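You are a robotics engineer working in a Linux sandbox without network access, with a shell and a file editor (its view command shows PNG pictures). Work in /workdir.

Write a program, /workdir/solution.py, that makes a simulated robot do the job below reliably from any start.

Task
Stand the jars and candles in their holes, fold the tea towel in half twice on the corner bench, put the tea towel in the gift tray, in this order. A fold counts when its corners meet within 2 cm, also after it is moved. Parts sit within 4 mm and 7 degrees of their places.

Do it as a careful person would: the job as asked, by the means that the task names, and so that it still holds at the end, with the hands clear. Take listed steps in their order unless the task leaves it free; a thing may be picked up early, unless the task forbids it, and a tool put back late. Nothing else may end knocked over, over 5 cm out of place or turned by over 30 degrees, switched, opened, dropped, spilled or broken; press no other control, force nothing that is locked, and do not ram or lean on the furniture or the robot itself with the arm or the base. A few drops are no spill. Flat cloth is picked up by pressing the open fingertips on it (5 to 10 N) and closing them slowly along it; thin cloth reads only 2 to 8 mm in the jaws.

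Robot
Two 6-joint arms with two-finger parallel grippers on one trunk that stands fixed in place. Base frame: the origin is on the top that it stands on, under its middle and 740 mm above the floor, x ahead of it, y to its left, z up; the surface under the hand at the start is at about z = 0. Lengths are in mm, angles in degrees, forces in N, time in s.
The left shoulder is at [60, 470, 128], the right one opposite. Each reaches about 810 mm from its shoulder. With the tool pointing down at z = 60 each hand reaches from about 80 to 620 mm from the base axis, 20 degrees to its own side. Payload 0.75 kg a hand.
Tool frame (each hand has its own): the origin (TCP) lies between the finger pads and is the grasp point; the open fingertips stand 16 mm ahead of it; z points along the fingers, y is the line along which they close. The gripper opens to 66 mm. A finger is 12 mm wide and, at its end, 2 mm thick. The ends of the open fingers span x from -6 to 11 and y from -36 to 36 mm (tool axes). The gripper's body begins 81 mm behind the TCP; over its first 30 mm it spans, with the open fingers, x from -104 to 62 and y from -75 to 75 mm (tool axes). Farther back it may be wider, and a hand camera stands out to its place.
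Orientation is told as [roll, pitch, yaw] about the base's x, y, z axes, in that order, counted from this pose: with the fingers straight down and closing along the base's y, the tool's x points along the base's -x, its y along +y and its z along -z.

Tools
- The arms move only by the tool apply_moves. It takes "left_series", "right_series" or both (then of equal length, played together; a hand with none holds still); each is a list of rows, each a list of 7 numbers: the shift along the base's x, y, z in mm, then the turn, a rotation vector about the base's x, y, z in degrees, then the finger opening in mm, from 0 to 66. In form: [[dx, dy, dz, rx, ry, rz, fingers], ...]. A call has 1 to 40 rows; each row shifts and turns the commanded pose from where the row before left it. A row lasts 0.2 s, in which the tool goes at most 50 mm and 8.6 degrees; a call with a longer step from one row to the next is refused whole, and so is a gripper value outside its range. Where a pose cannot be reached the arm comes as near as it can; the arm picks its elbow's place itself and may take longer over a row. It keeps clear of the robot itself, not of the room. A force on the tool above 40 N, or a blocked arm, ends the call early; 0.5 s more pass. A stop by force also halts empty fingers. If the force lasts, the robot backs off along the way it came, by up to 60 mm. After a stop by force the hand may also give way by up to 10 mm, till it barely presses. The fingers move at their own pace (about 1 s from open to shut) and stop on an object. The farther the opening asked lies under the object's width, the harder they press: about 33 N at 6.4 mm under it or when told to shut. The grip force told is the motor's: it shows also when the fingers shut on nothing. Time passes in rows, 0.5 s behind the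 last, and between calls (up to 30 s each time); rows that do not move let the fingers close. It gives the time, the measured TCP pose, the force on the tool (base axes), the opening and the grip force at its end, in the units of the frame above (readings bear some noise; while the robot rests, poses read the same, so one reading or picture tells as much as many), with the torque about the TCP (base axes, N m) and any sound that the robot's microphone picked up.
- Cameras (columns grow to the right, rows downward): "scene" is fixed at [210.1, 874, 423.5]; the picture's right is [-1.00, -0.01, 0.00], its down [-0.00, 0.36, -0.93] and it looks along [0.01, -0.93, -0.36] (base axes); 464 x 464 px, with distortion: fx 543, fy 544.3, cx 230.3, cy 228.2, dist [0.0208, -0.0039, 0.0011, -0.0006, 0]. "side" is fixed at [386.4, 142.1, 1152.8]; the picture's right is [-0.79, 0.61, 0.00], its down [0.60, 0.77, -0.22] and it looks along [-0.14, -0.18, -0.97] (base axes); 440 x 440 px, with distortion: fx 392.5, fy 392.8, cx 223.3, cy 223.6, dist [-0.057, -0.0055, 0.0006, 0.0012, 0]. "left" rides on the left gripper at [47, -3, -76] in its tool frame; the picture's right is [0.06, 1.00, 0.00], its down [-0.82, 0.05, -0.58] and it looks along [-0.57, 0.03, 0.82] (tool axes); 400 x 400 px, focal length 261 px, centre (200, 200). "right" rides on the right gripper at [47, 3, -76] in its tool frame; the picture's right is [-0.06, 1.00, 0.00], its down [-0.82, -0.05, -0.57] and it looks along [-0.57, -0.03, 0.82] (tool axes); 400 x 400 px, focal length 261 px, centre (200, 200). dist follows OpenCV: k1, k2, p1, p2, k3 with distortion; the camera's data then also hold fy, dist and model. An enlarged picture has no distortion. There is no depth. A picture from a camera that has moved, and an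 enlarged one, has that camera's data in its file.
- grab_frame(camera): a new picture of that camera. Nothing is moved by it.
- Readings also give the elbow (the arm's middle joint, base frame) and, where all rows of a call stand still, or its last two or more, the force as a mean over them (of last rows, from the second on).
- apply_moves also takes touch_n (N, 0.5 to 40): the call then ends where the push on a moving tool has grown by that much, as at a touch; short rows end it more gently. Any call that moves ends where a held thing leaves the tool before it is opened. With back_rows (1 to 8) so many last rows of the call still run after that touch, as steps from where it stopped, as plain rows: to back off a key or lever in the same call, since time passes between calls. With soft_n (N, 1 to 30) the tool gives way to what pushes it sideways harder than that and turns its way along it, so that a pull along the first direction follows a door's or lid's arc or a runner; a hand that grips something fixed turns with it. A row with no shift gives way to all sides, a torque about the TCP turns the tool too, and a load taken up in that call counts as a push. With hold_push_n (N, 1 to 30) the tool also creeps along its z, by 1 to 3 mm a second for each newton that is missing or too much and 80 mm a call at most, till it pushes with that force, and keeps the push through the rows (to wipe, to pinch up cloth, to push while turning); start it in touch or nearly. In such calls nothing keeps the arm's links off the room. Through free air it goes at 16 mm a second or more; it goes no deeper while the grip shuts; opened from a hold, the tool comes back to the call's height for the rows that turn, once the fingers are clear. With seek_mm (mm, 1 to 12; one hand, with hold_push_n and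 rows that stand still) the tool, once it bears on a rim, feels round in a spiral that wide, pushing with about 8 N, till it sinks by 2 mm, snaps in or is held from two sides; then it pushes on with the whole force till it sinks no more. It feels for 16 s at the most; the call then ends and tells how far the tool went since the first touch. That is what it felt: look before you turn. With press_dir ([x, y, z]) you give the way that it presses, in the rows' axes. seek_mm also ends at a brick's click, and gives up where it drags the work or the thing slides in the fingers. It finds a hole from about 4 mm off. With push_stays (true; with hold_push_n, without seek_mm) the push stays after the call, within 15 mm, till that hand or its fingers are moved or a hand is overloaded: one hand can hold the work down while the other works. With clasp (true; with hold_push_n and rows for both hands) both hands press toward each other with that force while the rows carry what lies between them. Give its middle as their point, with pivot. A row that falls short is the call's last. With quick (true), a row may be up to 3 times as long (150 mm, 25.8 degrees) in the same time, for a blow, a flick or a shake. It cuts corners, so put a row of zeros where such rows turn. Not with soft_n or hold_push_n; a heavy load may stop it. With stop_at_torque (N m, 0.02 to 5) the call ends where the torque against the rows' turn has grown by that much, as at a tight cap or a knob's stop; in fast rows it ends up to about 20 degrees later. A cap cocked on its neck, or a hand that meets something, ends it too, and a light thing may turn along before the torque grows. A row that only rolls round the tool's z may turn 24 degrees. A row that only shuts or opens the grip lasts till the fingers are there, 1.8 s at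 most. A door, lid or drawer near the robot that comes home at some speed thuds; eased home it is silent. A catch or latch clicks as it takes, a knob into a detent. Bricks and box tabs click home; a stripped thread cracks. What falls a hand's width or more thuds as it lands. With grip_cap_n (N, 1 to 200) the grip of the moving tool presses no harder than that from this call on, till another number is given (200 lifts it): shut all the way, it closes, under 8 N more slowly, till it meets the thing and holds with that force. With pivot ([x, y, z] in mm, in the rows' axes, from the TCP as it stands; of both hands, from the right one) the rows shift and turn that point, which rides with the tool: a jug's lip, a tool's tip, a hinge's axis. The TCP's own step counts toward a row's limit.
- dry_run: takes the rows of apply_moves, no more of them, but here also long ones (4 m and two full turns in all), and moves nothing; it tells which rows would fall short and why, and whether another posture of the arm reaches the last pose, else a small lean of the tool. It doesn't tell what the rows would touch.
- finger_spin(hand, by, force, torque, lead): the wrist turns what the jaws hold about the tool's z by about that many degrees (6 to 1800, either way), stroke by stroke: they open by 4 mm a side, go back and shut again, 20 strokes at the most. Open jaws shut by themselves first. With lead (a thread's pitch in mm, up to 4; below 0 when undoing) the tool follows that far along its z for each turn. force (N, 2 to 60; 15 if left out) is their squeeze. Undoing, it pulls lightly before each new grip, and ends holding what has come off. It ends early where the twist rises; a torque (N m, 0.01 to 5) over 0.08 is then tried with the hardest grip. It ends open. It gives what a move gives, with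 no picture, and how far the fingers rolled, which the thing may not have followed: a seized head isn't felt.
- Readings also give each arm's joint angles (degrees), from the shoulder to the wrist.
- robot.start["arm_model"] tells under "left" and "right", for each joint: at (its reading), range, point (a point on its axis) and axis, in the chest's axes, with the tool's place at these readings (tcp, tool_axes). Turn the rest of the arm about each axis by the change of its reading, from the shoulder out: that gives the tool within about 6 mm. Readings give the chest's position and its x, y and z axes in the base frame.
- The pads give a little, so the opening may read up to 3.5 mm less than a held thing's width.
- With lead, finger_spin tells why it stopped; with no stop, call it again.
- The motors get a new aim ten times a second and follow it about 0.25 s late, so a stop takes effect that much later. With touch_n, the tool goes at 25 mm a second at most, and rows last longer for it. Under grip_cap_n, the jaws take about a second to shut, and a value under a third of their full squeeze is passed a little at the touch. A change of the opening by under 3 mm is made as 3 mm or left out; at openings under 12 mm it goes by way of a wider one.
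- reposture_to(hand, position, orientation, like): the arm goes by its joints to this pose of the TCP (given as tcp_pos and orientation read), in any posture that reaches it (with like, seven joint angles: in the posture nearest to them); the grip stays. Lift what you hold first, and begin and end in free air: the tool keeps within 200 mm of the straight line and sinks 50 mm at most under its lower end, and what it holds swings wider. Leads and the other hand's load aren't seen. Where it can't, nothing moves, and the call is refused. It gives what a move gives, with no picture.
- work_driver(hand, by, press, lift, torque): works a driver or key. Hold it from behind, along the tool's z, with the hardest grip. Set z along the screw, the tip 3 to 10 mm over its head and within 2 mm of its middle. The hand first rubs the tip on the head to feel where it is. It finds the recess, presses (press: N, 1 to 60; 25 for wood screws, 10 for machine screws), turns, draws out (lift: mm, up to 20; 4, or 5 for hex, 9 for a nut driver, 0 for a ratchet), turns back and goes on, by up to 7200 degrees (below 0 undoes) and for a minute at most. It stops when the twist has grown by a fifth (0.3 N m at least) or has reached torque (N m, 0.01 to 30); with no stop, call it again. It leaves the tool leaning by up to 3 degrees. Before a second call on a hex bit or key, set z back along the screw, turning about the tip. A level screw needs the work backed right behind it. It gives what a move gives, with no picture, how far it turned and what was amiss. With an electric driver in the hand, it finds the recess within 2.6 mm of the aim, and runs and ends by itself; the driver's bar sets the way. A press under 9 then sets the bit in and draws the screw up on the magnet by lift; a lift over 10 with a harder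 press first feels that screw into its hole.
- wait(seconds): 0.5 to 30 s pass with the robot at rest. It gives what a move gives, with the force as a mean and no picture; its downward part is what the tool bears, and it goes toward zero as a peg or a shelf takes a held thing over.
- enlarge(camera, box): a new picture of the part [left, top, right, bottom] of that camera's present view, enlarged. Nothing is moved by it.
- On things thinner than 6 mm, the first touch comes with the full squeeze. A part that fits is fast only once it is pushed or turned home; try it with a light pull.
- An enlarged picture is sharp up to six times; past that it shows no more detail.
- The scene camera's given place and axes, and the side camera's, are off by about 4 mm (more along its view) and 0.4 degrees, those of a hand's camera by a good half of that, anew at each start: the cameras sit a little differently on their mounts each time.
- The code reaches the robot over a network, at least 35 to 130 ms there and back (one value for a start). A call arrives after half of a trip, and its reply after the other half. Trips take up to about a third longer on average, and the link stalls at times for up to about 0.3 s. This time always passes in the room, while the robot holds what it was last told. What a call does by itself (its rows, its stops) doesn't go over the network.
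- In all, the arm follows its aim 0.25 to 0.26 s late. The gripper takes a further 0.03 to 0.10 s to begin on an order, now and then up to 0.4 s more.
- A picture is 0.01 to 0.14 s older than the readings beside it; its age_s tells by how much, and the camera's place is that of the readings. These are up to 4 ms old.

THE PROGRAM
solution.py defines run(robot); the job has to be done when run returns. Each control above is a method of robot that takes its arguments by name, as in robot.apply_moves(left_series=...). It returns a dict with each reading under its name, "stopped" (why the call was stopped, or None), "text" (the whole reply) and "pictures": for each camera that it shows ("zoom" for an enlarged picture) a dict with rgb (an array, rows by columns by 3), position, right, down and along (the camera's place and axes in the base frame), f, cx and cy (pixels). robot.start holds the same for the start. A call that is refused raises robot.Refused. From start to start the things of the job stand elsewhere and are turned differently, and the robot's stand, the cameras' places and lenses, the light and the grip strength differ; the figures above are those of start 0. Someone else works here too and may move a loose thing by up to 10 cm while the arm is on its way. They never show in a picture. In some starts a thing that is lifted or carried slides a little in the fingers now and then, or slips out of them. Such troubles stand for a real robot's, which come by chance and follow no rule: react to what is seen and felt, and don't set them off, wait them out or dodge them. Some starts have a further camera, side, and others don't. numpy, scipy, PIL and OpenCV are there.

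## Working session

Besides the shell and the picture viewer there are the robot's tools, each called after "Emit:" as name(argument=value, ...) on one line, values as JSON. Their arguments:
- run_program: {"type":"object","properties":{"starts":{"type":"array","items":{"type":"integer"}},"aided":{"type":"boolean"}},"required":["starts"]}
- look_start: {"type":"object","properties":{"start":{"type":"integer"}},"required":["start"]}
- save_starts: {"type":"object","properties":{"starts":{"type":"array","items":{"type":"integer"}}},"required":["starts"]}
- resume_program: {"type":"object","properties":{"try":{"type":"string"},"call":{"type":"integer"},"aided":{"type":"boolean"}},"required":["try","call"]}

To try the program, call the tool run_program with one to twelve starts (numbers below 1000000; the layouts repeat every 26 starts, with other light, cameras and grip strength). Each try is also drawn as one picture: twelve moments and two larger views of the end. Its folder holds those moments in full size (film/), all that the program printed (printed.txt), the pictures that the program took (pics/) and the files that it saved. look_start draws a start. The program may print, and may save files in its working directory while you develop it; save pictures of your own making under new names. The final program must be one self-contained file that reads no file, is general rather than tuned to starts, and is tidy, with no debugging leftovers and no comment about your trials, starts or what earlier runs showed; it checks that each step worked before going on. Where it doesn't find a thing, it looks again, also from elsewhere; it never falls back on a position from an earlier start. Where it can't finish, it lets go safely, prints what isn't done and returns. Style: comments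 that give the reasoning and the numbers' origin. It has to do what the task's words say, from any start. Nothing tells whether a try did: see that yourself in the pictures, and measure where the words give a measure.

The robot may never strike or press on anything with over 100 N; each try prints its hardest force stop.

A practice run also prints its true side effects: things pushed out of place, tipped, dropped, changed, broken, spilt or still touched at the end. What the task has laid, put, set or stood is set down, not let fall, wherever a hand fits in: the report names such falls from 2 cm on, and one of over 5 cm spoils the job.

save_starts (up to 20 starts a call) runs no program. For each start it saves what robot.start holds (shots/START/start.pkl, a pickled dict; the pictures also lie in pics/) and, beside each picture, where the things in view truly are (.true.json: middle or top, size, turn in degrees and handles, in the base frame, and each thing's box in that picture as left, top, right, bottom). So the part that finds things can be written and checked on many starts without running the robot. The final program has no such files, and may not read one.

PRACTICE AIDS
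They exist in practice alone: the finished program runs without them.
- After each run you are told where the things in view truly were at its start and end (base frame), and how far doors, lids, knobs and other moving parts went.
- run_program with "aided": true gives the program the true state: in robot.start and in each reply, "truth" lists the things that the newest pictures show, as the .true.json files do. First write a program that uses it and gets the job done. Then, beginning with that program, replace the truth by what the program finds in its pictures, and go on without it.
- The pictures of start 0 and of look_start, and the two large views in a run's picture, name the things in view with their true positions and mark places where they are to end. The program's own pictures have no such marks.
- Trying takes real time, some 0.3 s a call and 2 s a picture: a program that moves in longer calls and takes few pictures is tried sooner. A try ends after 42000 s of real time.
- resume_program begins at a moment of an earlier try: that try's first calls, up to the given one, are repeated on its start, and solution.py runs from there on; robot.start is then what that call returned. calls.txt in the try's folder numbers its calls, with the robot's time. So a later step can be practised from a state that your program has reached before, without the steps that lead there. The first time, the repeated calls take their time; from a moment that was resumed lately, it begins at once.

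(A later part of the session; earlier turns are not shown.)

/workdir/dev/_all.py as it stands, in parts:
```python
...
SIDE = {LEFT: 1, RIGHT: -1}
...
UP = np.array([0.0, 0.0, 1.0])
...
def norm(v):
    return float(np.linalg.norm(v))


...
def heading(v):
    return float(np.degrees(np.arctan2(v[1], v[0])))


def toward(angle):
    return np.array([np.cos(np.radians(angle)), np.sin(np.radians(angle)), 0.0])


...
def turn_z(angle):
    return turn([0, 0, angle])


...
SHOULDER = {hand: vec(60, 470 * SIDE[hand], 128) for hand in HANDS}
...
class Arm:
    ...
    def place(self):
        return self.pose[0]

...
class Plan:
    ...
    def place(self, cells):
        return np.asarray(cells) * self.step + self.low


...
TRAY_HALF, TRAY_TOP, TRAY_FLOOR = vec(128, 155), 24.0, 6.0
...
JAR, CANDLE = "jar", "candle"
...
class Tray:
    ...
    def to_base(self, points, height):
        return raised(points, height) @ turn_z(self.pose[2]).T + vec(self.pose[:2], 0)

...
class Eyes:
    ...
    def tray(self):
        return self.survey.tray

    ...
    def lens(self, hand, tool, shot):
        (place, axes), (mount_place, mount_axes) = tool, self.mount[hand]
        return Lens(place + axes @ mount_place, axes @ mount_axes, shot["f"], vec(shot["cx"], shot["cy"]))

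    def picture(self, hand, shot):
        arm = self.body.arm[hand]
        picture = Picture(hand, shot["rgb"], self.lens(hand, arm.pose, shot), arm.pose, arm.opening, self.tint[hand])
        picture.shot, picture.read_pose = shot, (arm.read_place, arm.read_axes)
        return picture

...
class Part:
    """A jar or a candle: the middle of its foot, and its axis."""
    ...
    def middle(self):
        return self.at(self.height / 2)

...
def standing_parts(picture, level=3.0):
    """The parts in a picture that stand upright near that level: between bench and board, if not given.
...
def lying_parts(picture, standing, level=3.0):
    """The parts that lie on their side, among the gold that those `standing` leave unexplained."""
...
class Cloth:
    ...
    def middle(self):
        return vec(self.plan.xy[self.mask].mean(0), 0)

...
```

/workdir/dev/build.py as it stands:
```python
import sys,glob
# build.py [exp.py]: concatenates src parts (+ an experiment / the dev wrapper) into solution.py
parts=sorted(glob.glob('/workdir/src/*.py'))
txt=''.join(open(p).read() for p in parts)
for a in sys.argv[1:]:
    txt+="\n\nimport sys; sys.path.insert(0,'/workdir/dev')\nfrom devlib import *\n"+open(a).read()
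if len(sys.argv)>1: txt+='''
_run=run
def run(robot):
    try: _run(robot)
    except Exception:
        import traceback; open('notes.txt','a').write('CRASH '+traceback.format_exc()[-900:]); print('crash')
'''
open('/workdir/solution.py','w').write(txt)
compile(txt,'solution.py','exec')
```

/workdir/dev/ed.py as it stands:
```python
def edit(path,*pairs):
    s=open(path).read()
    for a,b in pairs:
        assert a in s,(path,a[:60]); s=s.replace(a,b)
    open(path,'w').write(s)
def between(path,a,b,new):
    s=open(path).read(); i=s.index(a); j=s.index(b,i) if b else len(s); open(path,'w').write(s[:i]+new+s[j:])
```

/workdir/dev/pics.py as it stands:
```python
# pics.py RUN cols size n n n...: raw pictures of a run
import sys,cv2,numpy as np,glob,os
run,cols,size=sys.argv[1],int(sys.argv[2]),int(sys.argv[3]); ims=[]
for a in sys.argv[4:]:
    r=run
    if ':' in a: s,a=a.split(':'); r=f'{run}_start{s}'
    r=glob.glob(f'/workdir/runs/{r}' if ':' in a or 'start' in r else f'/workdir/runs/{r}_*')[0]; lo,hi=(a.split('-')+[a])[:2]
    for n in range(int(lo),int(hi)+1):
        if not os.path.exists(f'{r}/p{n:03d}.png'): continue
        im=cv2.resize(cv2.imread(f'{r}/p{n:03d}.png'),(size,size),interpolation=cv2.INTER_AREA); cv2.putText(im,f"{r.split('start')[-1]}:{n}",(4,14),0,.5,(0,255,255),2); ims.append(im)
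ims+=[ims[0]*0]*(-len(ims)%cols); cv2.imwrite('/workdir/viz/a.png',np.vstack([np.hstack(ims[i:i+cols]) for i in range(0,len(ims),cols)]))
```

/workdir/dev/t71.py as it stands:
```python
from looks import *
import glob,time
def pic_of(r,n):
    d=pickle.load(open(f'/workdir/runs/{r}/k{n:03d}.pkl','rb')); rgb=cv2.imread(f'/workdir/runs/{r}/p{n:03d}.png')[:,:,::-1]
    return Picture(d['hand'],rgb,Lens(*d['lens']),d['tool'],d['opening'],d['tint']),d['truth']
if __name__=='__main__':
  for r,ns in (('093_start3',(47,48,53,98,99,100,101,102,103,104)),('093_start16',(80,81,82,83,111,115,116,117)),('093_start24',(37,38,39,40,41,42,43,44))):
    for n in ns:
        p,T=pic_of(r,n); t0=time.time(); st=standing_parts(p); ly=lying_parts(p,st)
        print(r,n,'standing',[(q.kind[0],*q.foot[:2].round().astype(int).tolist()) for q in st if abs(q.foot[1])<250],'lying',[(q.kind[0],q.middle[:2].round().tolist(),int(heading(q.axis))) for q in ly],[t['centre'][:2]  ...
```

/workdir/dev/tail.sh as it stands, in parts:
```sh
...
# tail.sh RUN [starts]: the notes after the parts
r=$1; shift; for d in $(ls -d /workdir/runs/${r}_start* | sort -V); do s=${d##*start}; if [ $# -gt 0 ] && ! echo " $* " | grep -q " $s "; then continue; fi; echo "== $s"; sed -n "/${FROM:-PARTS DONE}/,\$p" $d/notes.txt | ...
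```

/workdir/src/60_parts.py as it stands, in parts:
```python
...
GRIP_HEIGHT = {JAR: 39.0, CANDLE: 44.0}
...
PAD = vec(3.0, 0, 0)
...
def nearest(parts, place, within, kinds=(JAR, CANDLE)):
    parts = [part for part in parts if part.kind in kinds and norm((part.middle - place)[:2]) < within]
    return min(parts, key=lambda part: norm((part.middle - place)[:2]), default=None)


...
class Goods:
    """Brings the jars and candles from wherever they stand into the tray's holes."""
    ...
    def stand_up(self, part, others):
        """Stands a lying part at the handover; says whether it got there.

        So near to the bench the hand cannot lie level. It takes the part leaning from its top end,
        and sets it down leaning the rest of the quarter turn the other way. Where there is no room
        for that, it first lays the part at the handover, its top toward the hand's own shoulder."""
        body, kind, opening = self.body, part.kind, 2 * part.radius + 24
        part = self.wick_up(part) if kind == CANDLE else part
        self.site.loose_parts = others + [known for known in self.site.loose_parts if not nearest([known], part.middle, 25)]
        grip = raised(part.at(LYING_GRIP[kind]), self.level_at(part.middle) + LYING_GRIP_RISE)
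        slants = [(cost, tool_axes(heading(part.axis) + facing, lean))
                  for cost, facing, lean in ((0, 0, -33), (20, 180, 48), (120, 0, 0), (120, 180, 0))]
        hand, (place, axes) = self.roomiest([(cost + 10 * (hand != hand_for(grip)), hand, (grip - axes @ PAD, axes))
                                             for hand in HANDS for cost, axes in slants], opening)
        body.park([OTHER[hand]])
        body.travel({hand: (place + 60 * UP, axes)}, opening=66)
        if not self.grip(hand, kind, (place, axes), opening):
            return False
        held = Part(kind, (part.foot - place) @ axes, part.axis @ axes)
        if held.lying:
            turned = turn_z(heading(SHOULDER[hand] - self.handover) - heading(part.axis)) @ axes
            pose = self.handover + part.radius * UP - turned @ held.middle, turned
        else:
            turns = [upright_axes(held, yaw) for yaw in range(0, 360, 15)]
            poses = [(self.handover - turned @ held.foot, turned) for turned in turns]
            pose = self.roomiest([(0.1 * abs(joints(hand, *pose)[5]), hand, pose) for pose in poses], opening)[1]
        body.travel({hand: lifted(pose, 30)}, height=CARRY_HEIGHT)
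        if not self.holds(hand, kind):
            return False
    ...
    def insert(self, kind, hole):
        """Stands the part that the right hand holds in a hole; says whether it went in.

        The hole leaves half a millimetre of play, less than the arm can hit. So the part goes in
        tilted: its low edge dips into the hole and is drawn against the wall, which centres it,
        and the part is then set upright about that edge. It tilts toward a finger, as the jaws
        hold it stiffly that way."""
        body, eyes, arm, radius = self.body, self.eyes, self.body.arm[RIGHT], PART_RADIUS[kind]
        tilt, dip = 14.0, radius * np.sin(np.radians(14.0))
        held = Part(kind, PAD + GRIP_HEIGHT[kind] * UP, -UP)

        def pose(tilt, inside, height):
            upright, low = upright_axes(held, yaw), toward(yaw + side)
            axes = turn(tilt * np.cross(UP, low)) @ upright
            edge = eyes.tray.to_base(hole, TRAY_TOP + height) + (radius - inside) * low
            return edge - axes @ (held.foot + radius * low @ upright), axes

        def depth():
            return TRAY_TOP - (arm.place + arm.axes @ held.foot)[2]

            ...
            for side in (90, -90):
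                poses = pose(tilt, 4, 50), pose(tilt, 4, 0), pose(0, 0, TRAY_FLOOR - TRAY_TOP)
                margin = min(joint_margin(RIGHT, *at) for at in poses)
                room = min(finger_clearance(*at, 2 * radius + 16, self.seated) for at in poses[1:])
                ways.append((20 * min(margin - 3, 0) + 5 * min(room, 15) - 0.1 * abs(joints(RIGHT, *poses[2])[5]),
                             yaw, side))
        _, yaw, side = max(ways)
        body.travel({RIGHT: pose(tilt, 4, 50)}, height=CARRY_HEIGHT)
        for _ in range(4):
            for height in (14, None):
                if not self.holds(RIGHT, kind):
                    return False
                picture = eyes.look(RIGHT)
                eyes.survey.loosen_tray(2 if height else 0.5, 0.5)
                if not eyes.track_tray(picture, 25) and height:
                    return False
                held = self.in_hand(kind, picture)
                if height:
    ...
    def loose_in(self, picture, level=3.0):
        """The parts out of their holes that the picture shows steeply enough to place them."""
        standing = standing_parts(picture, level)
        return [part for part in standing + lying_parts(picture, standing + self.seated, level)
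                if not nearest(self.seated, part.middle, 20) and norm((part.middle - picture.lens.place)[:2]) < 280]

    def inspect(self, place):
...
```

```bash
cd /workdir && for s in 3 10 16 24; do echo "== $s"; grep -v "^#[0-9]* t[0-9]* \(pick.*True\|insert.*True\|LOOK\)" runs/095_start$s/notes.txt | sed 's/ open [0-9.]* [0-9.]*$//' | cut -c1-210; done
```

```text
== 3
#26 t56 GAP 34.79411065824877
#35 t74 TRAY [ 384.8 -253.1  182.9] [ 407.1 -359.   183.1] 240.0
#43 t84 HANDOVER [170.  40.   0.]
#48 t99 find jar(244,367,35) pic 21 
#60 t114 DROP jar (212,224,137)
#72 t128 inspect (422,300,14) -> [jar(379,349,39)..candle(362,293,40)]
#72 t128 find candle(406,283,42) pic 27 
#104 t174 STOP stopped in row 5 (right hand): the force on the tool changed by as much as was asked; the 
#113 t184 find jar(195,204,25) pic 37 
#125 t198 DROP jar (195,200,158)
#146 t223 find candle(362,291,38) pic 46 
#158 t238 DROP candle (327,241,165)
#167 t249 inspect (341,200,14) -> [jar(378,349,33)..jar(335,354,19)L135]
#167 t249 find candle(338,209,34) pic 51 
#170 t252 pick left candle(338,209,34) False
#178 t261 inspect (338,204,14) -> [jar(378,349,32)..jar(209,190,19)L156]
#178 t261 find candle(334,216,36) pic 55 
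#181 t264 pick left candle(334,216,36) False
#189 t272 inspect (339,205,14) -> [jar(377,349,33)..jar(207,186,19)L150]
#189 t272 find candle(333,217,37) pic 59 
#192 t275 pick left candle(333,217,37) False
#200 t284 inspect (340,206,14) -> [jar(377,349,33)..jar(207,186,19)L150]
#200 t284 find candle(338,213,33) pic 63 
#203 t288 pick left candle(338,213,33) False
#211 t296 inspect (339,205,14) -> [jar(377,348,33)..candle(343,201,11)L-69]
#211 t296 find candle(343,201,11)L-69 pic 67 j(197,204,27)t0 j(315,357,33)t0 j(380,350,33)t0 b(490,-416,41)t0 b(295,308,41)t0 b(346,204,11)t90
#213 t300 wick_up candle(343,201,11)L-69 -> candle(343,201,11)L-69
#225 t326 stand_up candle(343,201,11)L-69 [jar(377,348,33)..jar(208,190,19)L156] -> True
#230 t332 find candle(163,35,29) pic 70 
#246 t358 STOP stopped in row 5 (right hand): the force on the tool changed by as much as was asked; the 
#255 t368 find jar(377,349,37) pic 77 
#287 t414 STOP stopped in row 4 (right hand): the force on the tool changed by as much as was asked; the 
#296 t424 find jar(313,357,36) pic 87 
#338 t482 find candle(291,307,37) pic 97 
#370 t528 STOP stopped in row 5 (right hand): the force on the tool changed by as much as was asked; the 
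#382 t540 inspect (195,206,27) -> [jar(193,204,24)]
#382 t540 find jar(193,204,24) pic 108 
#414 t586 STOP stopped in row 5 (right hand): the force on the tool changed by as much as was asked; the 
#425 t598 PARTS DONE; GAP 65.03366846465688
== 10
#26 t51 GAP -15.009076971017691
#48 t96 TRAY [ 356.7 -174.1  144.5] [ 412.2 -344.4  144.3] 250.0
#53 t103 HANDOVER [170.  40.   0.]
#58 t118 find candle(498,299,36) pic 21 
#85 t156 DROP candle (282,-136,129)
#86 t160 insert candle (-75,62) -> False
#97 t174 find candle(282,-136,32) pic 30 
#113 t195 STOP stopped in row 5 (right hand): the force on the tool changed by as much as was asked; the 
#122 t204 find jar(309,368,38) pic 37 
#162 t259 find candle(354,316,41) pic 47 
#174 t275 DROP candle (279,201,135)
#180 t284 find candle(274,203,34) pic 51 
#192 t298 DROP candle (195,78,165)
#198 t306 find candle(192,83,28) pic 55 
#214 t332 STOP stopped in row 5 (right hand): the force on the tool changed by as much as was asked; the 
#223 t341 find jar(382,376,36) pic 62 
#263 t396 find candle(416,328,39) pic 72 
#321 t473 STOP stopped in row 5 (right hand): the force on the tool changed by as much as was asked; the 
#324 t476 insert candle (75,62) -> False
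#336 t494 find candle(171,35,31) pic 92 
#352 t520 STOP stopped in row 5 (right hand): the force on the tool changed by as much as was asked; the 
#364 t532 find jar(457,395,34) pic 100 
#395 t576 STOP stopped in row 5 (right hand): the force on the tool changed by as much as was asked; the 
#406 t588 PARTS DONE; GAP 46.146836260061484
== 16
#26 t50 GAP -17.075733400906998
#41 t82 TRAY [ 316.6 -161.8  266. ] [ 447.9 -365.4  268.9] 196.0
#49 t91 HANDOVER [170.  40.   0.]
#54 t105 find jar(412,352,35) pic 22 
#66 t120 DROP jar (323,231,139)
#75 t134 inspect (318,187,22) -> [candle(342,263,36)..jar(318,186,19)L-90]
#75 t134 find jar(318,186,19)L-90 pic 27 j(277,342,33)t0 j(330,344,33)t0 j(325,186,19)t90 b(288,282,41)t0 b(347,260,41)t0 b(461,228,35)t0
#88 t160 stand_up jar(318,186,19)L-90 [candle(342,263,36),jar(346,339,19)L126] -> True
#93 t168 find jar(171,38,26) pic 29 
#96 t174 pick right jar(171,38,26) False
#101 t184 find jar(247,82,30) pic 32 
#113 t202 DROP jar (312,-70,150)
#114 t205 insert jar (-75,122) -> False
#119 t213 find jar(314,-71,30) pic 36 
#131 t230 DROP jar (384,-223,120)
#132 t232 insert jar (-75,122) -> False
#140 t244 find candle(458,230,30) pic 41 
#171 t290 STOP stopped in row 5 (right hand): the force on the tool changed by as much as was asked; the 
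#180 t301 find candle(342,259,35) pic 51 
#212 t347 STOP stopped in row 5 (right hand): the force on the tool changed by as much as was asked; the 
#221 t359 find jar(324,344,37) pic 61 
#262 t416 find jar(272,342,36) pic 71 
#294 t461 STOP stopped in row 3 (right hand): the force on the tool changed by as much as was asked; the 
#302 t471 STOP stopped in row 2 (right hand): the force on the tool changed by as much as was asked; the 
#310 t481 STOP stopped in row 3 (right hand): the force on the tool changed by as much as was asked; the 
#318 t491 STOP stopped in row 2 (right hand): the force on the tool changed by as much as was asked; the 
#320 t494 insert jar (0,122) -> False
#335 t521 inspect (167,41,25) -> [jar(167,41,29)]
#335 t521 find jar(167,41,29) pic 88 
#351 t546 STOP stopped in row 2 (right hand): the force on the tool changed by as much as was asked; the 
#359 t557 STOP stopped in row 3 (right hand): the force on the tool changed by as much as was asked; the 
#376 t581 find candle(280,280,33) pic 99 
#408 t627 STOP stopped in row 5 (right hand): the force on the tool changed by as much as was asked; the 
#441 t665 inspect (411,-162,22) -> [jar(409,-165,19)L63]
#441 t665 find jar(409,-165,19)L63 pic 117 j(574,-368,33)t0 j(575,-294,33)t0 j(416,-164,19)t90 b(512,-442,41)t0 b(514,-368,41)t0 b(515,-293,41)t0
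#456 t698 stand_up jar(409,-165,19)L63 [] -> True
#464 t715 inspect (165,21,26) -> [jar(168,19,26)]
#464 t715 find jar(168,19,26) pic 120 
#480 t739 STOP stopped in row 5 (right hand): the force on the tool changed by as much as was asked; the 
#491 t753 PARTS DONE; GAP 65.03366846465688
== 24
#26 t51 GAP -14.948503309530551
#33 t65 TRAY [ 323.4 -204.6  237.9] [ 406.8 -345.5  238.5] 206.0
#38 t72 HANDOVER [170.  40.   0.]
#43 t87 find candle(466,234,28) pic 19 
#83 t146 find jar(363,282,36) pic 29 
#95 t161 DROP jar (209,89,129)
#104 t174 inspect (243,133,22) -> [candle(294,282,40)..jar(241,133,19)L51]
#104 t174 find jar(241,133,19)L51 pic 34 j(256,344,33)t0 j(245,133,19)t90 j(318,339,33)t0 b(253,258,41)t0 b(502,-313,41)t0 b(296,281,41)t0
#117 t197 stand_up jar(241,133,19)L51 [candle(294,282,40),candle(250,260,36)] -> True
#125 t212 inspect (173,37,22) -> [jar(174,39,19)L105]
#125 t212 find jar(174,39,19)L105 pic 37 j(256,344,33)t0 j(175,39,19)t90 j(318,339,33)t0 b(253,258,41)t0 b(502,-313,41)t0 b(296,281,41)t0
#139 t245 stand_up jar(174,39,19)L105 [] -> True
#147 t258 inspect (170,55,22) -> [jar(173,57,19)L-102]
#147 t258 find jar(173,57,19)L-102 pic 40 j(256,344,33)t0 j(174,57,19)t90 j(318,339,33)t0 b(253,258,41)t0 b(502,-313,41)t0 b(296,281,41)t0
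#160 t288 stand_up jar(173,57,19)L-102 [] -> True
#165 t295 find jar(173,45,26) pic 42 
#181 t320 STOP stopped in row 2 (right hand): the force on the tool changed by as much as was asked; the 
#189 t331 STOP stopped in row 3 (right hand): the force on the tool changed by as much as was asked; the 
#197 t342 STOP stopped in row 4 (right hand): the force on the tool changed by as much as was asked; the 
#206 t353 find jar(254,344,34) pic 53 
#218 t368 DROP jar (203,160,127)
#227 t381 inspect (228,204,22) -> [jar(315,339,30)..jar(226,202,19)L60]
#227 t381 find jar(226,202,19)L60 pic 58 j(230,203,19)t90 j(555,-343,33)t0 j(318,339,33)t0 b(253,258,41)t0 b(504,-312,41)t0 b(296,281,41)t0
#241 t406 stand_up jar(226,202,19)L60 [jar(315,339,30)..candle(250,259,38)] -> True
#249 t419 inspect (170,37,22) -> [jar(171,39,19)L105]
#249 t419 find jar(171,39,19)L105 pic 61 j(173,38,19)t90 j(555,-343,33)t0 j(318,339,33)t0 b(253,258,41)t0 b(504,-312,41)t0 b(296,281,41)t0
#263 t453 stand_up jar(171,39,19)L105 [] -> True
#271 t468 inspect (185,49,22) -> [jar(188,52,19)L-96]
#271 t468 find jar(188,52,19)L-96 pic 64 j(189,52,19)t90 j(555,-343,33)t0 j(318,339,33)t0 b(253,258,41)t0 b(504,-312,41)t0 b(296,281,41)t0
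#277 t484 STOP stopped in row 5 (right hand): the held thing left the tool; the commanded pose is now the
#277 t484 stand_up jar(188,52,19)L-96 [] -> False
#285 t500 inspect (189,69,22) -> [jar(191,71,19)L-99]
#285 t500 find jar(191,71,19)L-99 pic 67 j(192,71,19)t90 j(555,-343,33)t0 j(318,339,33)t0 b(253,258,41)t0 b(504,-312,41)t0 b(296,281,41)t0
#299 t531 stand_up jar(191,71,19)L-99 [] -> True
#307 t544 inspect (171,40,26) -> [jar(172,39,27)]
#307 t544 find jar(172,39,27) pic 70 
#332 t580 find jar(315,338,34) pic 77 
#364 t628 STOP stopped in row 4 (right hand): the force on the tool changed by as much as was asked; the 
#373 t638 find candle(248,256,34) pic 87 
#385 t654 DROP candle (195,107,164)
#391 t664 find candle(194,132,39) pic 91 
#394 t667 pick left candle(194,132,39) False
#402 t677 inspect (192,131,39) -> [candle(296,286,33),candle(189,151,11)L-84]
#402 t677 find candle(189,151,11)L-84 pic 95 j(518,-407,33)t0 j(556,-343,33)t0 j(479,-471,33)t0 b(193,153,11)t90 b(505,-312,41)t0 b(296,281,41)t0
#404 t681 wick_up candle(189,151,11)L-84 -> candle(189,151,11)L-84
#416 t707 stand_up candle(189,151,11)L-84 [candle(296,286,33)] -> True
#424 t720 inspect (168,37,32) -> [candle(170,40,37)]
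#424 t720 find candle(170,40,37) pic 99 
#440 t745 STOP stopped in row 3 (right hand): the force on the tool changed by as much as was asked; the 
#448 t756 STOP stopped in row 5 (right hand): the force on the tool changed by as much as was asked; the 
#457 t768 find candle(292,280,36) pic 108 
#490 t815 STOP stopped in row 5 (right hand): the force on the tool changed by as much as was asked; the 
#501 t828 PARTS DONE; GAP 45.17673592447186
```

```bash
cd /workdir && sed -n '/^#28[6-9] /,/^#303 /p' runs/095_start16/log.txt | cut -c1-220 | head -40; python3 dev/pics.py 095 4 400 16:77-80 24:46-49
```

```text
#286 t=447.1 apply right_=1 r [170.1, 48.7, 37.8] [-0.1, -1.6, 79.6] F[0.4, -3.9, 5.5] o36.5 g24.3
#287 t=448.6 apply right_=5 r [170.3, 47.1, 114.6] [-0.1, -1.5, 79.8] F[-0.3, -0.3, -4.1] o36.5 g23.9
#288 t=453.2 apply right_=19 r [580.9, -362.4, 116.1] [-12.4, -1.1, -39.8] F[13.7, 3.0, 0.9] o36.5 g24.3
#289 pic 77 {'camera': 'right'} 
#290 t=454.8 apply right_=4 r [575.7, -368.3, 74.1] [-13.0, -0.8, -40.0] F[12.0, 3.1, -0.6] o36.5 g23.8
#291 pic 78 {'camera': 'right'} 
#292 t=456.6 apply right_=5 r [577.6, -366.8, 60.5] [-12.5, -0.8, -40.0] F[1.3, 0.4, 1.4] o36.5 g23.5
#293 t=459.2 apply right_=10 r [577.3, -368.7, 60.0] [1.4, -1.4, -40.4] F[8.7, 1.9, 1.1] o36.5 g24.1
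#294 t=460.8 apply right_=7 touch_=8 r [577.3, -368.8, 59.9] [1.5, -1.3, -40.4] F[-4.8, -0.9, -0.5] o36.5 g23.8
   TEXT ["stopped in row 3 (right hand): the force on the tool changed by as much as was asked; the commanded pose now lies on the row's line, as far along as the tool got"]
#295 t=462.1 apply right_=4 r [581.8, -368.6, 92.5] [2.1, -1.9, -40.7] F[-1.0, -0.3, -5.1] o36.5 g24.6
#296 t=463.5 apply right_=4 r [578.8, -367.3, 113.3] [-12.5, -0.6, -40.3] F[-12.4, -3.3, -3.5] o36.5 g23.8
#297 pic 79 {'camera': 'right'} 
#298 t=465.1 apply right_=4 r [577.3, -364.9, 68.3] [-13.4, -0.5, -39.8] F[12.9, 3.4, -0.7] o36.5 g24.1
#299 pic 80 {'camera': 'right'} 
#300 t=466.8 apply right_=4 r [578.5, -366.2, 58.5] [-12.3, -1.0, -40.0] F[6.6, 2.0, 0.3] o36.5 g24.1
#301 t=469.2 apply right_=9 r [574.2, -370.3, 60.1] [1.6, -1.7, -40.2] F[7.4, 2.7, 4.0] o36.5 g24.4
#302 t=470.7 apply right_=7 touch_=8 r [574.0, -370.4, 60.0] [1.8, -1.7, -40.1] F[0.1, 0.1, 3.1] o36.5 g23.8
   TEXT ["stopped in row 2 (right hand): the force on the tool changed by as much as was asked; the commanded pose now lies on the row's line, as far along as the tool got"]
#303 t=472.1 apply right_=4 r [580.1, -369.7, 92.8] [2.6, -2.4, -40.2] F[-1.2, -0.1, -4.2] o36.5 g24.1
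```

View /workdir/viz/a.png

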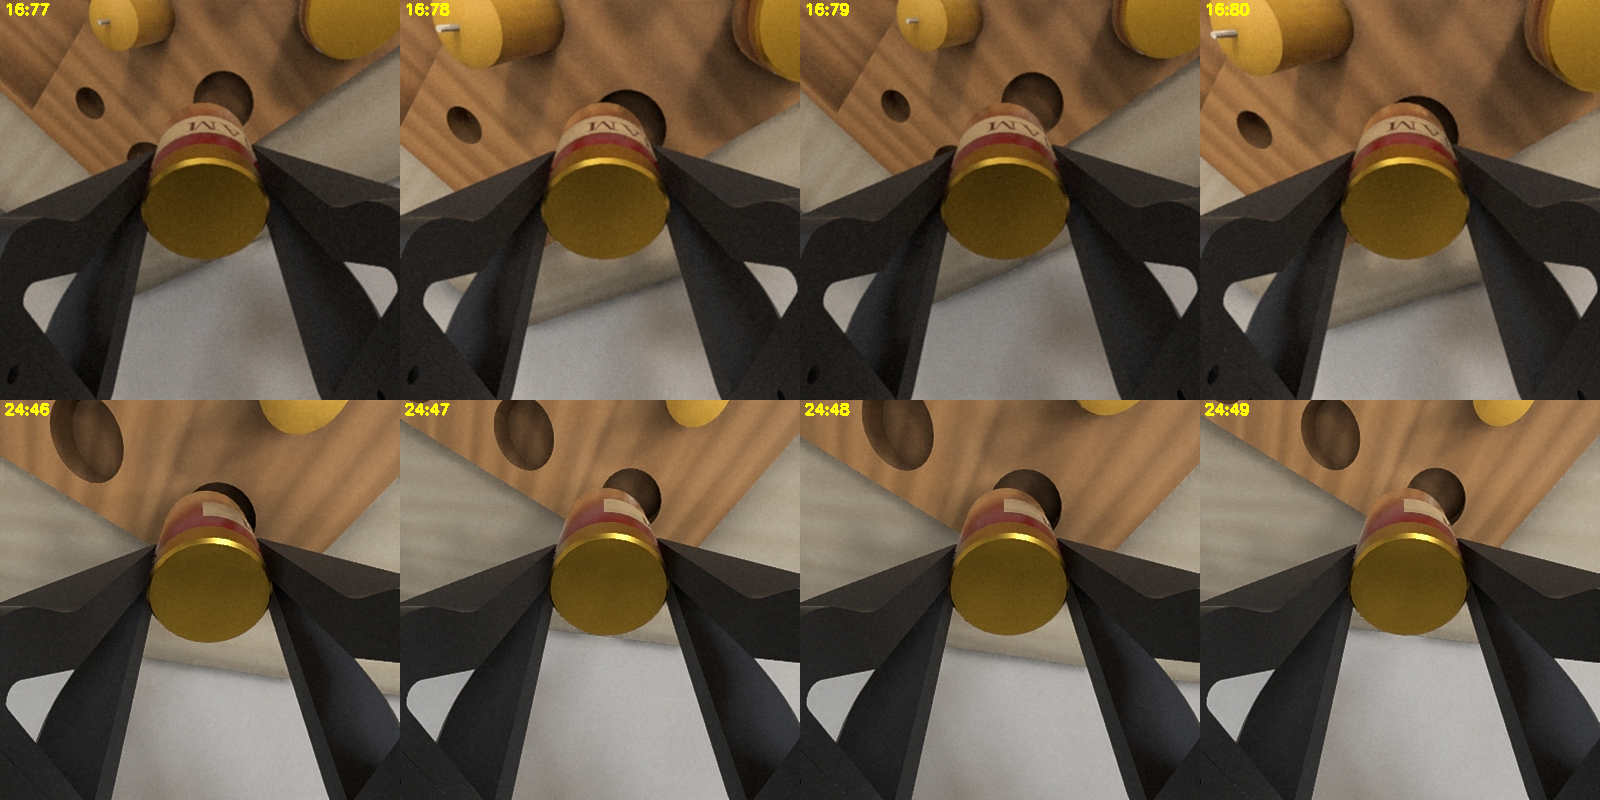

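```bash
cd /workdir && cat > /tmp/e1.py <<'EOF'
import sys; sys.path.insert(0,'dev')
from ed import *
P='src/60_parts.py'
edit(P,
('''        standing = standing_parts(picture, level)
        return [part for part in standing + lying_parts(picture, standing + self.seated, level)
                if not nearest(self.seated, part.middle, 20) and norm((part.middle - picture.lens.place)[:2]) < 280]
''','''        def aside(part):
            return norm((part.middle - picture.lens.place)[:2])

        # A lying candle may pass for a standing one; only from straight above do they differ clearly.
        standing = standing_parts(picture, level)
        sure = [part for part in standing if part.kind == JAR or aside(part) > 55]
        lying = lying_parts(picture, sure + self.seated, level)
        standing = [part for part in standing if part in sure or not nearest(lying, part.middle, 30)]
        return [part for part in standing + lying if aside(part) < 280 and not nearest(self.seated, part.middle, 20)]
'''),
("turned = turn_z(heading(SHOULDER[hand] - self.handover) - heading(part.axis)) @ axes",
 "turned = turn_z(heading(SHOULDER[hand] - self.handover) - 40 * SIDE[hand] - heading(part.axis)) @ axes"),
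("its top toward the hand's own shoulder.","its top roughly toward the hand's own side."),
("""            edge = eyes.tray.to_base(hole, TRAY_TOP + height) + (radius - inside) * low
""","""            edge = eyes.tray.to_base(hole, TRAY_TOP + height) + (radius - inside) * low + aside * toward(yaw)
"""),
("        held = Part(kind, PAD + GRIP_HEIGHT[kind] * UP, -UP)\n\n        def pose","        held, aside = Part(kind, PAD + GRIP_HEIGHT[kind] * UP, -UP), 0.0\n\n        def pose"),
("        for _ in range(4):\n            for height in (14","        for aside in (0.0, 0.0, 2.0, -2.0):\n            for height in (14"),
)
EOF
python3 /tmp/e1.py; python3 dev/build.py; cat > dev/t73.py <<'EOF'
from t71 import *
g=Goods(None,None,None)
for r,ns in (('095_start3',(50,51,55,59,63,67,108,27)),('095_start24',(95,99,70)),('095_start10',(30,51,55,92))):
    for n in ns:
        p,T=pic_of(r,n); print(r,n,p.lens.place.round(),[(q.kind[0],*q.middle[:2].round().astype(int).tolist(),int(q.lying)) for q in g.loose_in(p)])
EOF
cd dev; python3 t73.py
```

```text
095_start3 50 [199. 132. 359.] [('c', 341, 200, 1)]
095_start3 51 [335. 210. 285.] [('j', 378, 349, 0), ('c', 341, 207, 1), ('j', 336, 352, 1)]
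095_start3 55 [334. 215. 288.] [('j', 377, 349, 0), ('c', 341, 207, 1), ('j', 335, 351, 1), ('j', 210, 190, 1)]
095_start3 59 [332. 214. 285.] [('j', 377, 348, 0), ('c', 340, 206, 1), ('j', 336, 353, 1), ('j', 208, 187, 1)]
095_start3 63 [334. 213. 283.] [('j', 377, 348, 0), ('c', 340, 207, 1), ('j', 336, 354, 1), ('j', 209, 187, 1)]
095_start3 67 [332. 215. 286.] [('j', 377, 348, 0), ('c', 341, 207, 1), ('j', 336, 354, 1), ('j', 210, 190, 1)]
095_start3 108 [191. 215. 285.] [('j', 193, 204, 0)]
095_start3 27 [416. 307. 287.] [('j', 379, 349, 0), ('c', 406, 283, 0), ('c', 361, 293, 0)]
095_start24 95 [191. 140. 291.] [('c', 295, 284, 0), ('c', 189, 156, 1)]
095_start24 99 [169.  25. 285.] [('c', 170, 40, 0)]
095_start24 70 [170.  28. 286.] [('j', 172, 39, 0)]
095_start10 30 [ 222. -233.  361.] [('c', 282, -136, 0)]
095_start10 51 [202. 130. 357.] [('c', 274, 203, 0)]
095_start10 55 [198. 131. 358.] [('c', 192, 83, 0)]
095_start10 92 [204. 126. 356.] [('c', 171, 35, 0)]
```

```bash
cd /workdir && cat src/80_spread.py
```

```text
# ---------------------------------------------------------------- handling cloth

# A grip sits this far inside a long edge, on the stripe.
GRIP_INSET = 21.0
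# This opening gathers the top layer alone.
PINCH = 44


def tipped(hand, place, angle, roll=0.0, leans=range(15, 75, 3), opening=0, side=None):
    """The fingertips at `place`, closing along `angle` and tipped that way by `roll`.

    They lean to the right of it (`side` 1, as suits the left hand) or to the left by the first of
    `leans` that is within reach. With an `opening`, the place is that of the lower fingertip."""
    def leaning(lean):
        axes = turn(-roll * toward(angle + 90)) @ tool_axes(angle - 90 * (side or SIDE[hand]), lean)
        return tip_at(place + np.sign(opening * axes[2, 1]) * (opening / 2 + 1) * axes[:, 1], axes)

    return max(map(leaning, leans), key=lambda pose: min(joint_margin(hand, *pose), 2))


class ClothHands:
    """Looks at the towel, and presses, drags, pinches and carries it."""

    def __init__(self, body, eyes):
        self.body, self.eyes, self.site = body, eyes, Site(eyes)
        self.lane_middle, self.lane_angle, self.lane_gap = vec(320, 30, 0), 0.0, 0.0
        self.chance = np.random.default_rng(0)

    def tip(self, hand):
        place, axes = self.body.arm[hand].pose
        return place + axes @ TIP

    def in_lane(self, along, across, height=0.0):
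        return self.lane_middle + turn_z(self.lane_angle) @ vec(along, across, height)

    def look(self, height=2.0):
        """The whole towel, seen by both hands from above the lane, or from elsewhere if need be."""
        pictures = []
        for x, y in ((0, 0), (70, 0), (0, 130), (0, -130), (-70, 0), (0, -280)):
            middle = self.lane_middle + [x, y, 0]
            self.body.travel({hand: looking_at(hand, middle + [-60, 130 * SIDE[hand], 380],
                                               middle + [80, 50 * SIDE[hand], 0], 180 - 15 * SIDE[hand])
                              for hand in HANDS}, opening=66)
            pictures += [self.eyes.look(hand) for hand in HANDS]
            for picture in pictures[-2:]:
                self.site.notice(picture)
            cloth = Cloth(pictures, height)
            if cloth.whole:
                return Cloth(pictures + [self.eyes.look(hand, cloth.rim[::20], 50) for hand in HANDS], height)
        raise Trouble("the tea towel is not to be seen")

    def look_over(self, hand, points):
        """An enlarged picture of these points from above."""
        middle = np.mean(points, axis=0)
        poses = [looking_at(hand, middle + back * toward(heading(SHOULDER[hand] - middle)) + height * UP, middle, facing)
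                 for facing in range(0, 360, 15) for back, height in ((30, 330), (50, 390), (110, 400))]
        pose = max(poses, key=lambda pose: 20 * min(joint_margin(hand, *pose) - 3, 0) + 40 * -pose[1][2, 2]
                   + min(self.eyes.room_in_view(hand, pose, points), 25) - 0.05 * abs(joints(hand, *pose)[5]))
        self.body.travel({hand: pose, OTHER[hand]: parked(OTHER[hand])}, opening=66)
        return self.eyes.look(hand, points, 15)

    def touch_down(self, poses, opening, push, rows=3):
        """Sets the fingertips on the cloth from above, in one steady descent so that both bear."""
        body = self.body
        for hand in HANDS:
            if hand not in poses and body.arm[hand].place[2] > 100 and abs(body.arm[hand].place[1]) < 300:
                body.park([hand])
        body.travel({hand: lifted(pose, 50) for hand, pose in poses.items()}, opening=opening, height=120)
        body.follow({hand: [lifted(pose, 16)] for hand, pose in poses.items()}, speed=100)
        body.follow({hand: [lifted(pose, -1)] for hand, pose in poses.items()}, speed=40, bearing=True)
        body.fingers(poses, [opening] * rows, hold_push_n=push)

    def lift_off(self, hands, by=50):
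        # A push leaves the command some 20 mm below the fingertips.
        self.body.shift({hand: (by + 20) * UP for hand in hands}, rows=4)

    def glide(self, paths, step=14.0, **options):
        """Shifts and turns the commands as they stand, level, by the steps between the given poses."""
        rows = {hand: [] for hand in paths}
        for k in range(1, len(next(iter(paths.values())))):
            moves = {hand: vec(on_bench(path[k][0] - path[k - 1][0]), rotvec(path[k][1] @ path[k - 1][1].T))
                     for hand, path in paths.items()}
            count = int(max(max(norm(move[:3]) / step, norm(move[3:]) / 6) for move in moves.values())) + 1
            for hand, move in moves.items():
                rows[hand] += [vec(move / count, self.body.arm[hand].asked_opening).tolist()] * count
        return self.body.apply(rows, **options)

    def drag(self, tracks, push=3):
        """Presses shut fingertips on the cloth and draws it along each hand's list of places."""
        ways = {hand: [(0.5 * lean + 0.1 * abs(wrap(yaw - heading(track[0] - SHOULDER[hand]))),
                        [tip_at(place, tool_axes(yaw, lean)) for place in track])
                       for yaw in range(0, 360, 30) for lean in (0, 15, 30)] for hand, track in tracks.items()}
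        paths, short = self.site.best_ways(ways, 0)
        if short > 4:
            return False
        self.touch_down({hand: path[0] for hand, path in paths.items()}, 0, push, rows=2)
        self.glide(paths, hold_push_n=push)
        self.lift_off(paths)
        return True

    def pinch(self, poses, push):
        """Gathers a ridge of cloth in each hand; steps of 4 mm make the jaws shut evenly."""
        self.touch_down(poses, PINCH, push)
        if self.body.fingers(poses, [*range(PINCH - 4, 11, -4), 0], hold_push_n=push):
            self.body.fingers(poses, [0, 0])

    def empty(self, hands):
        """Those of the hands that hold no cloth: a doubled layer reads 2 mm or more."""
        return [hand for hand in hands if self.body.arm[hand].opening < 1.3]

    def take_up(self, ways, again=2):
        """Pinches the cloth in the best of these ways and lifts it a little; gives the poses, or None.

        A pinch comes up empty where only one fingertip bears, so it is tried again, tilted either way."""
        paths, short = self.site.best_ways(ways, PINCH)
        if short > 4:
            return None
        poses = {hand: path[0] for hand, path in paths.items()}
        self.pinch(poses, 8)
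        for tilt in (0.8, -0.8)[:again]:
            if empty := self.empty(poses):
                self.let_go(empty)
                self.pinch({hand: (poses[hand][0], poses[hand][1] @ turn([tilt, 0, 0])) for hand in empty}, 10)
        if self.empty(poses):
            self.let_go(list(poses))
            return None
        self.lift_off(poses, 30)
        return poses

    def let_go(self, hands):
        self.body.fingers(hands, [PINCH])
        self.lift_off(hands)

    @staticmethod
    def edge_grips(edge, inward):
        """Ways to pinch up a ridge that ends at this place of a long edge: best on the stripe."""
        return [(abs(lean - 12) + 3 * deeper, [tip_at(edge + (GRIP_INSET + deeper) * inward, tool_axes(heading(inward), lean))])
                for lean in range(-12, 46, 6) for deeper in (0, 7, 14, 21)]

    @staticmethod
    def held_span(hand, pose, edge):
        """How far beside the towel's middle line a hand has to stay for the ridge to be just taut."""
        return SIDE[hand] * (WIDTH / 2 + 1 - norm(on_bench(pose[0] + pose[1] @ TIP - edge)))

    def facing_poses(self, middle, angle, spans, roll=0.0):
        """Both hands facing each other about `middle`, leaning in as little as their reach allows.

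        `spans` gives each fingertip's place along and across `angle`; `roll` tips the fingers along it."""
        return {hand: tipped(hand, middle + turn_z(angle) @ vec(spans[hand], 0), angle, roll) for hand in HANDS}

    def carry(self, steps, **options):
        return self.body.follow({hand: [poses[hand] for poses in steps] for hand in steps[0]}, **options)


# ---------------------------------------------------------------- spreading the towel out

def end_pairs(corners, outward):
    """Pairs of open corners that belong to one end, the left hand's first; the best toward `outward` first."""
    pairs = []
    for one, other in product(corners, corners):
        way, between = unit(one.way() + other.way()), other.at(0) - one.at(0)
        if (one.side > other.side and one.way() @ other.way() > 0.4 and abs(between @ way) < 90
                and 40 < between @ np.cross(UP, way) < WIDTH and one.merit + other.merit > 110):
            pairs.append((one, other) if between[1] < 0 else (other, one))
    return sorted(pairs, key=lambda pair: -sum(corner.merit + corner.at(0) @ outward for corner in pair))


class Spreader(ClothHands):
    """Draws the heap apart till one end lies open, hangs the towel from that end and lays it out.

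    Where they can, the fingers press on a single layer: a fold that is pressed stays as a kink."""

    def room(self, points):
        """How far places on the bench lie from anything that a fingertip could strike."""
        return np.min([self.site.gap(points)] + [np.linalg.norm((points - part.foot)[..., :2], axis=-1) - 25
                                                 for part in self.site.loose_parts], axis=0)

    def press_spot(self, cloth, corners, direction):
        """The free spot farthest toward `direction`: at an open corner, or else on a stripe, or else any."""
        def merit(corner):
            # A square fold looks like a corner, but has no opposite one that is of the same hand.
            opposite = any(other.side == corner.side and norm(other.at(0) - corner.at(0)) > 170 for other in corners)
            return corner.at(16) @ direction + 20 * opposite + 0.08 * corner.at(0)[0]

        outermost = (cloth.rim @ direction).max()
        outer = [corner for corner in corners
                 if corner.square and corner.at(0) @ direction > outermost - 50 and self.room(corner.at(16)) > 22]
        if outer:
            return max(outer, key=merit).at(16, 1)
        inside = distance_to(~cloth.mask) > 10
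        spots = raised(cloth.plan.xy[inside], 0)
        return spots[(spots @ direction + 30 * cloth.stripes()[inside] + 20 * np.minimum(self.room(spots) - 28, 0)).argmax()]

    def track(self, start, goal):
        """A way for a fingertip from `start` to `goal` that bends round what is in between."""
        points, ways = np.linspace(start, goal, 13), np.array([toward(angle) for angle in range(0, 360, 20)])
        for _ in range(60):
            points[1:-1] += (points[:-2] + points[2:] - 2 * points[1:-1]) / 4
            for point in points[1:]:
                if (lack := 36 - self.room(point)) > 0:
                    point += lack * ways[self.room(point + 5 * ways).argmax()]
        return list(points)

    def far_left(self):
        """Where the heap's left corner is to go: the far left corner of the lane, or a free spot near it."""
        spots = np.array([self.in_lane(along, across) for along in range(170, 50, -10) for across in range(110, 0, -5)])
        return spots[(np.linalg.norm(spots - spots[0], axis=1) + 5 * np.maximum(36 - self.room(spots), 0)).argmin()]

    def pull_apart(self, cloth, corners):
        """Pulls the heap's two ends apart along a diagonal of the lane, to 390 of their 430 mm.

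        While the right end lies on the tray, the left one goes first, which thins the heap out."""
        axis = unit(cloth.farthest_from(cloth.middle) - cloth.middle)
        axis = axis * np.sign(axis @ toward(50)) if cloth.span > 280 else toward(90)
        spots = {hand: self.press_spot(cloth, corners, SIDE[hand] * axis) for hand in HANDS}
        tail = norm(cloth.rim[(cloth.rim @ axis).argmin()] - spots[RIGHT])
        goal = self.far_left()
        left = {LEFT: self.track(spots[LEFT], goal)}
        right = {RIGHT: self.track(spots[RIGHT], goal - (390 - max(tail - 25, 0)) * toward(self.lane_angle + 27))}
        return self.first_drag([left | right, left, right] if tail < 50 or cloth.span > 280 else [left, left | right])

    def first_drag(self, choices):
        """Makes the first of these drags that is within reach and long enough to change something."""
        return any(self.drag(tracks) for tracks in choices if max(norm(way[-1] - way[0]) for way in tracks.values()) > 35)

    def widen(self, pair):
        """Draws the longer stripe of an end away from the shorter one, which comes free by that."""
        short, long = sorted(pair, key=lambda corner: corner.length)
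        spot, out = long.at(20 if long.square else max(80, long.start + 20), 1), -long.side * np.cross(UP, long.way())
        goal = spot + (205 - (spot - short.at(20)) @ out) * out
        hands = sorted(HANDS, key=lambda hand: norm(goal - SHOULDER[hand]))
        return any(self.drag({hand: self.track(spot, goal)}) for hand in hands)

    def hang_out(self, pair):
        """Hangs the towel from a ridge near one end, so that it falls open, and lays it along the lane.

        Says whether it got hold of it."""
        grips, edges, ways = {}, {}, {}
        for hand, corner in zip(HANDS, pair):
            grips[hand] = max(min(corner.length - 25, 75.0), corner.start + 20, 30.0)
            edges[hand] = corner.at(grips[hand], -STRIPE_INSET)
            ways[hand] = self.edge_grips(edges[hand], corner.side * np.cross(UP, corner.way(grips[hand])))
        if not (poses := self.take_up(ways)):
            return False
        grip = np.mean(list(grips.values()))
        spans = {hand: (grip - grips[hand], self.held_span(hand, poses[hand], edges[hand])) for hand in HANDS}
        hang, first, last = LENGTH - grip, -210, 190 - np.ptp(list(grips.values())) / 2
        pose = lambda along, height: self.facing_poses(self.in_lane(along, 0, height), self.lane_angle, spans)
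        self.carry([pose(0, 0.7 * hang), pose(first, hang + 25)], speed=140, rest=4)
        # The hands go farther than the towel is long, so that its hem trails and does not tuck under.
        self.carry([pose(first + share * (last - first), 4 + height * hang)
                    for share, height in ((0, 0.98), (0.2, 0.88), (0.45, 0.6), (0.75, 0.27), (1, 0.02))], speed=120)
        self.let_go(HANDS)
        return True

    def shake_out(self, cloth, corners):
        """Hangs the towel from one spot at its rim and lays it down anew along the lane's diagonal."""
        for angle in self.chance.permutation(range(0, 360, 45)):
            spot = self.press_spot(cloth, corners, toward(angle))
            inward = unit(cloth.middle - spot)
            ways = [(lean, [tip_at(spot + 20 * inward, tool_axes(heading(inward) + side, lean))])
                    for side in (90, -90) for lean in (0, 15, 30)]
            if self.take_up({LEFT: ways}):
                start, goal = self.in_lane(-150, -50), self.far_left()
                self.carry([{LEFT: tipped(LEFT, place, heading(place - SHOULDER[LEFT]) + 90)}
                            for place in (self.in_lane(0, 0, 300), start + 430 * UP, goal + 10 * UP)], speed=140)
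                self.let_go([LEFT])
                return True
        return False

    def flat_layer(self, cloth):
        """The towel counted from its near end, if it lies flat and open from there to beyond its middle."""
        found = top_layer(cloth, toward(self.lane_angle))
        if found is None or len(found.own) < 8 or abs(wrap(found.angle - self.lane_angle)) > 18:
            return None
        # A wavy hem may keep the first column of trees from being found.
        for layer in (found, found.counted_from(TREE_COLUMNS[0] - TREE_COLUMNS[1])):
            ends = [cloth.reach(layer.at(20, v), -layer.u) - 20 for v in (-125, -100, -35, 30, 100, 125)]
            if (np.abs(ends).max() < 9 and TREE_COLUMNS[3] <= layer.own[:, 0].max() <= TREE_COLUMNS[-1]
                    and sides_open(cloth, layer, 70) and sides_open(cloth, layer, LENGTH / 2)):
                return layer
        return None

    def survey(self):
        cloth = self.look()
        self.lane_middle, self.lane_angle, self.lane_gap = self.site.lane()
        return cloth

    def clear_tray(self):
        """Draws the towel off the tray's holes if it lies on or near them; gives it as last seen."""
        for _ in range(5):
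            cloth = self.survey()
            holes = np.array([self.eyes.tray.to_base(at, 0) for _, at in HOLES])
            if cloth.distance(holes).min() > 42:
                return cloth
            corners = open_corners(cloth)
            nearest_hole = holes[cloth.distance(holes).argmin()]
            if not self.first_drag([
                    {LEFT: self.track(self.press_spot(cloth, corners, toward(90)), self.far_left())},
                    {RIGHT: self.track(self.press_spot(cloth, corners, unit(nearest_hole - cloth.middle)), self.in_lane(0, 10))}]):
                self.shake_out(cloth, corners)
        raise Trouble("the tea towel cannot be taken off the tray")

    def spread(self):
        """Works on the towel till it lies flat in the lane; gives its layer."""
        hung, widened, pulls = False, False, 0
        for _ in range(9):
            cloth = self.survey()
            if layer := self.flat_layer(cloth):
                return layer
            # The end by which the towel has just hung lies at the far side, folded over.
            corners, outward = open_corners(cloth), toward(0) * (-0.3 if hung else 0.05)
            pairs = end_pairs(corners, outward) if cloth.span > 290 else []
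            narrow = pairs and norm(pairs[0][0].at(40) - pairs[0][1].at(40)) < 150
            widened = narrow and not widened and self.widen(pairs[0])
            hung = not widened and any(self.hang_out(pair) for pair in pairs[:2])
            if widened or hung:
                pulls = 0
            elif pulls < 3 and self.pull_apart(cloth, corners):
                pulls += 1
            else:
                pulls = 0
                self.shake_out(cloth, corners)
        raise Trouble("the tea towel cannot be spread out")


def sides_open(cloth, layer, u):
    """Whether both stripes and the hems beside them show around that u, so are not folded away."""
    us = u + np.arange(-50, 51, 5)
    return all(cloth.at(cloth.mask, layer.at(us, side * (WIDTH / 2 - 7))).mean() > 0.9
               and cloth.at(grow(cloth.red, 2), layer.at(us, side * (WIDTH / 2 - STRIPE_INSET))).mean() > 0.9
               for side in (1, -1))
```

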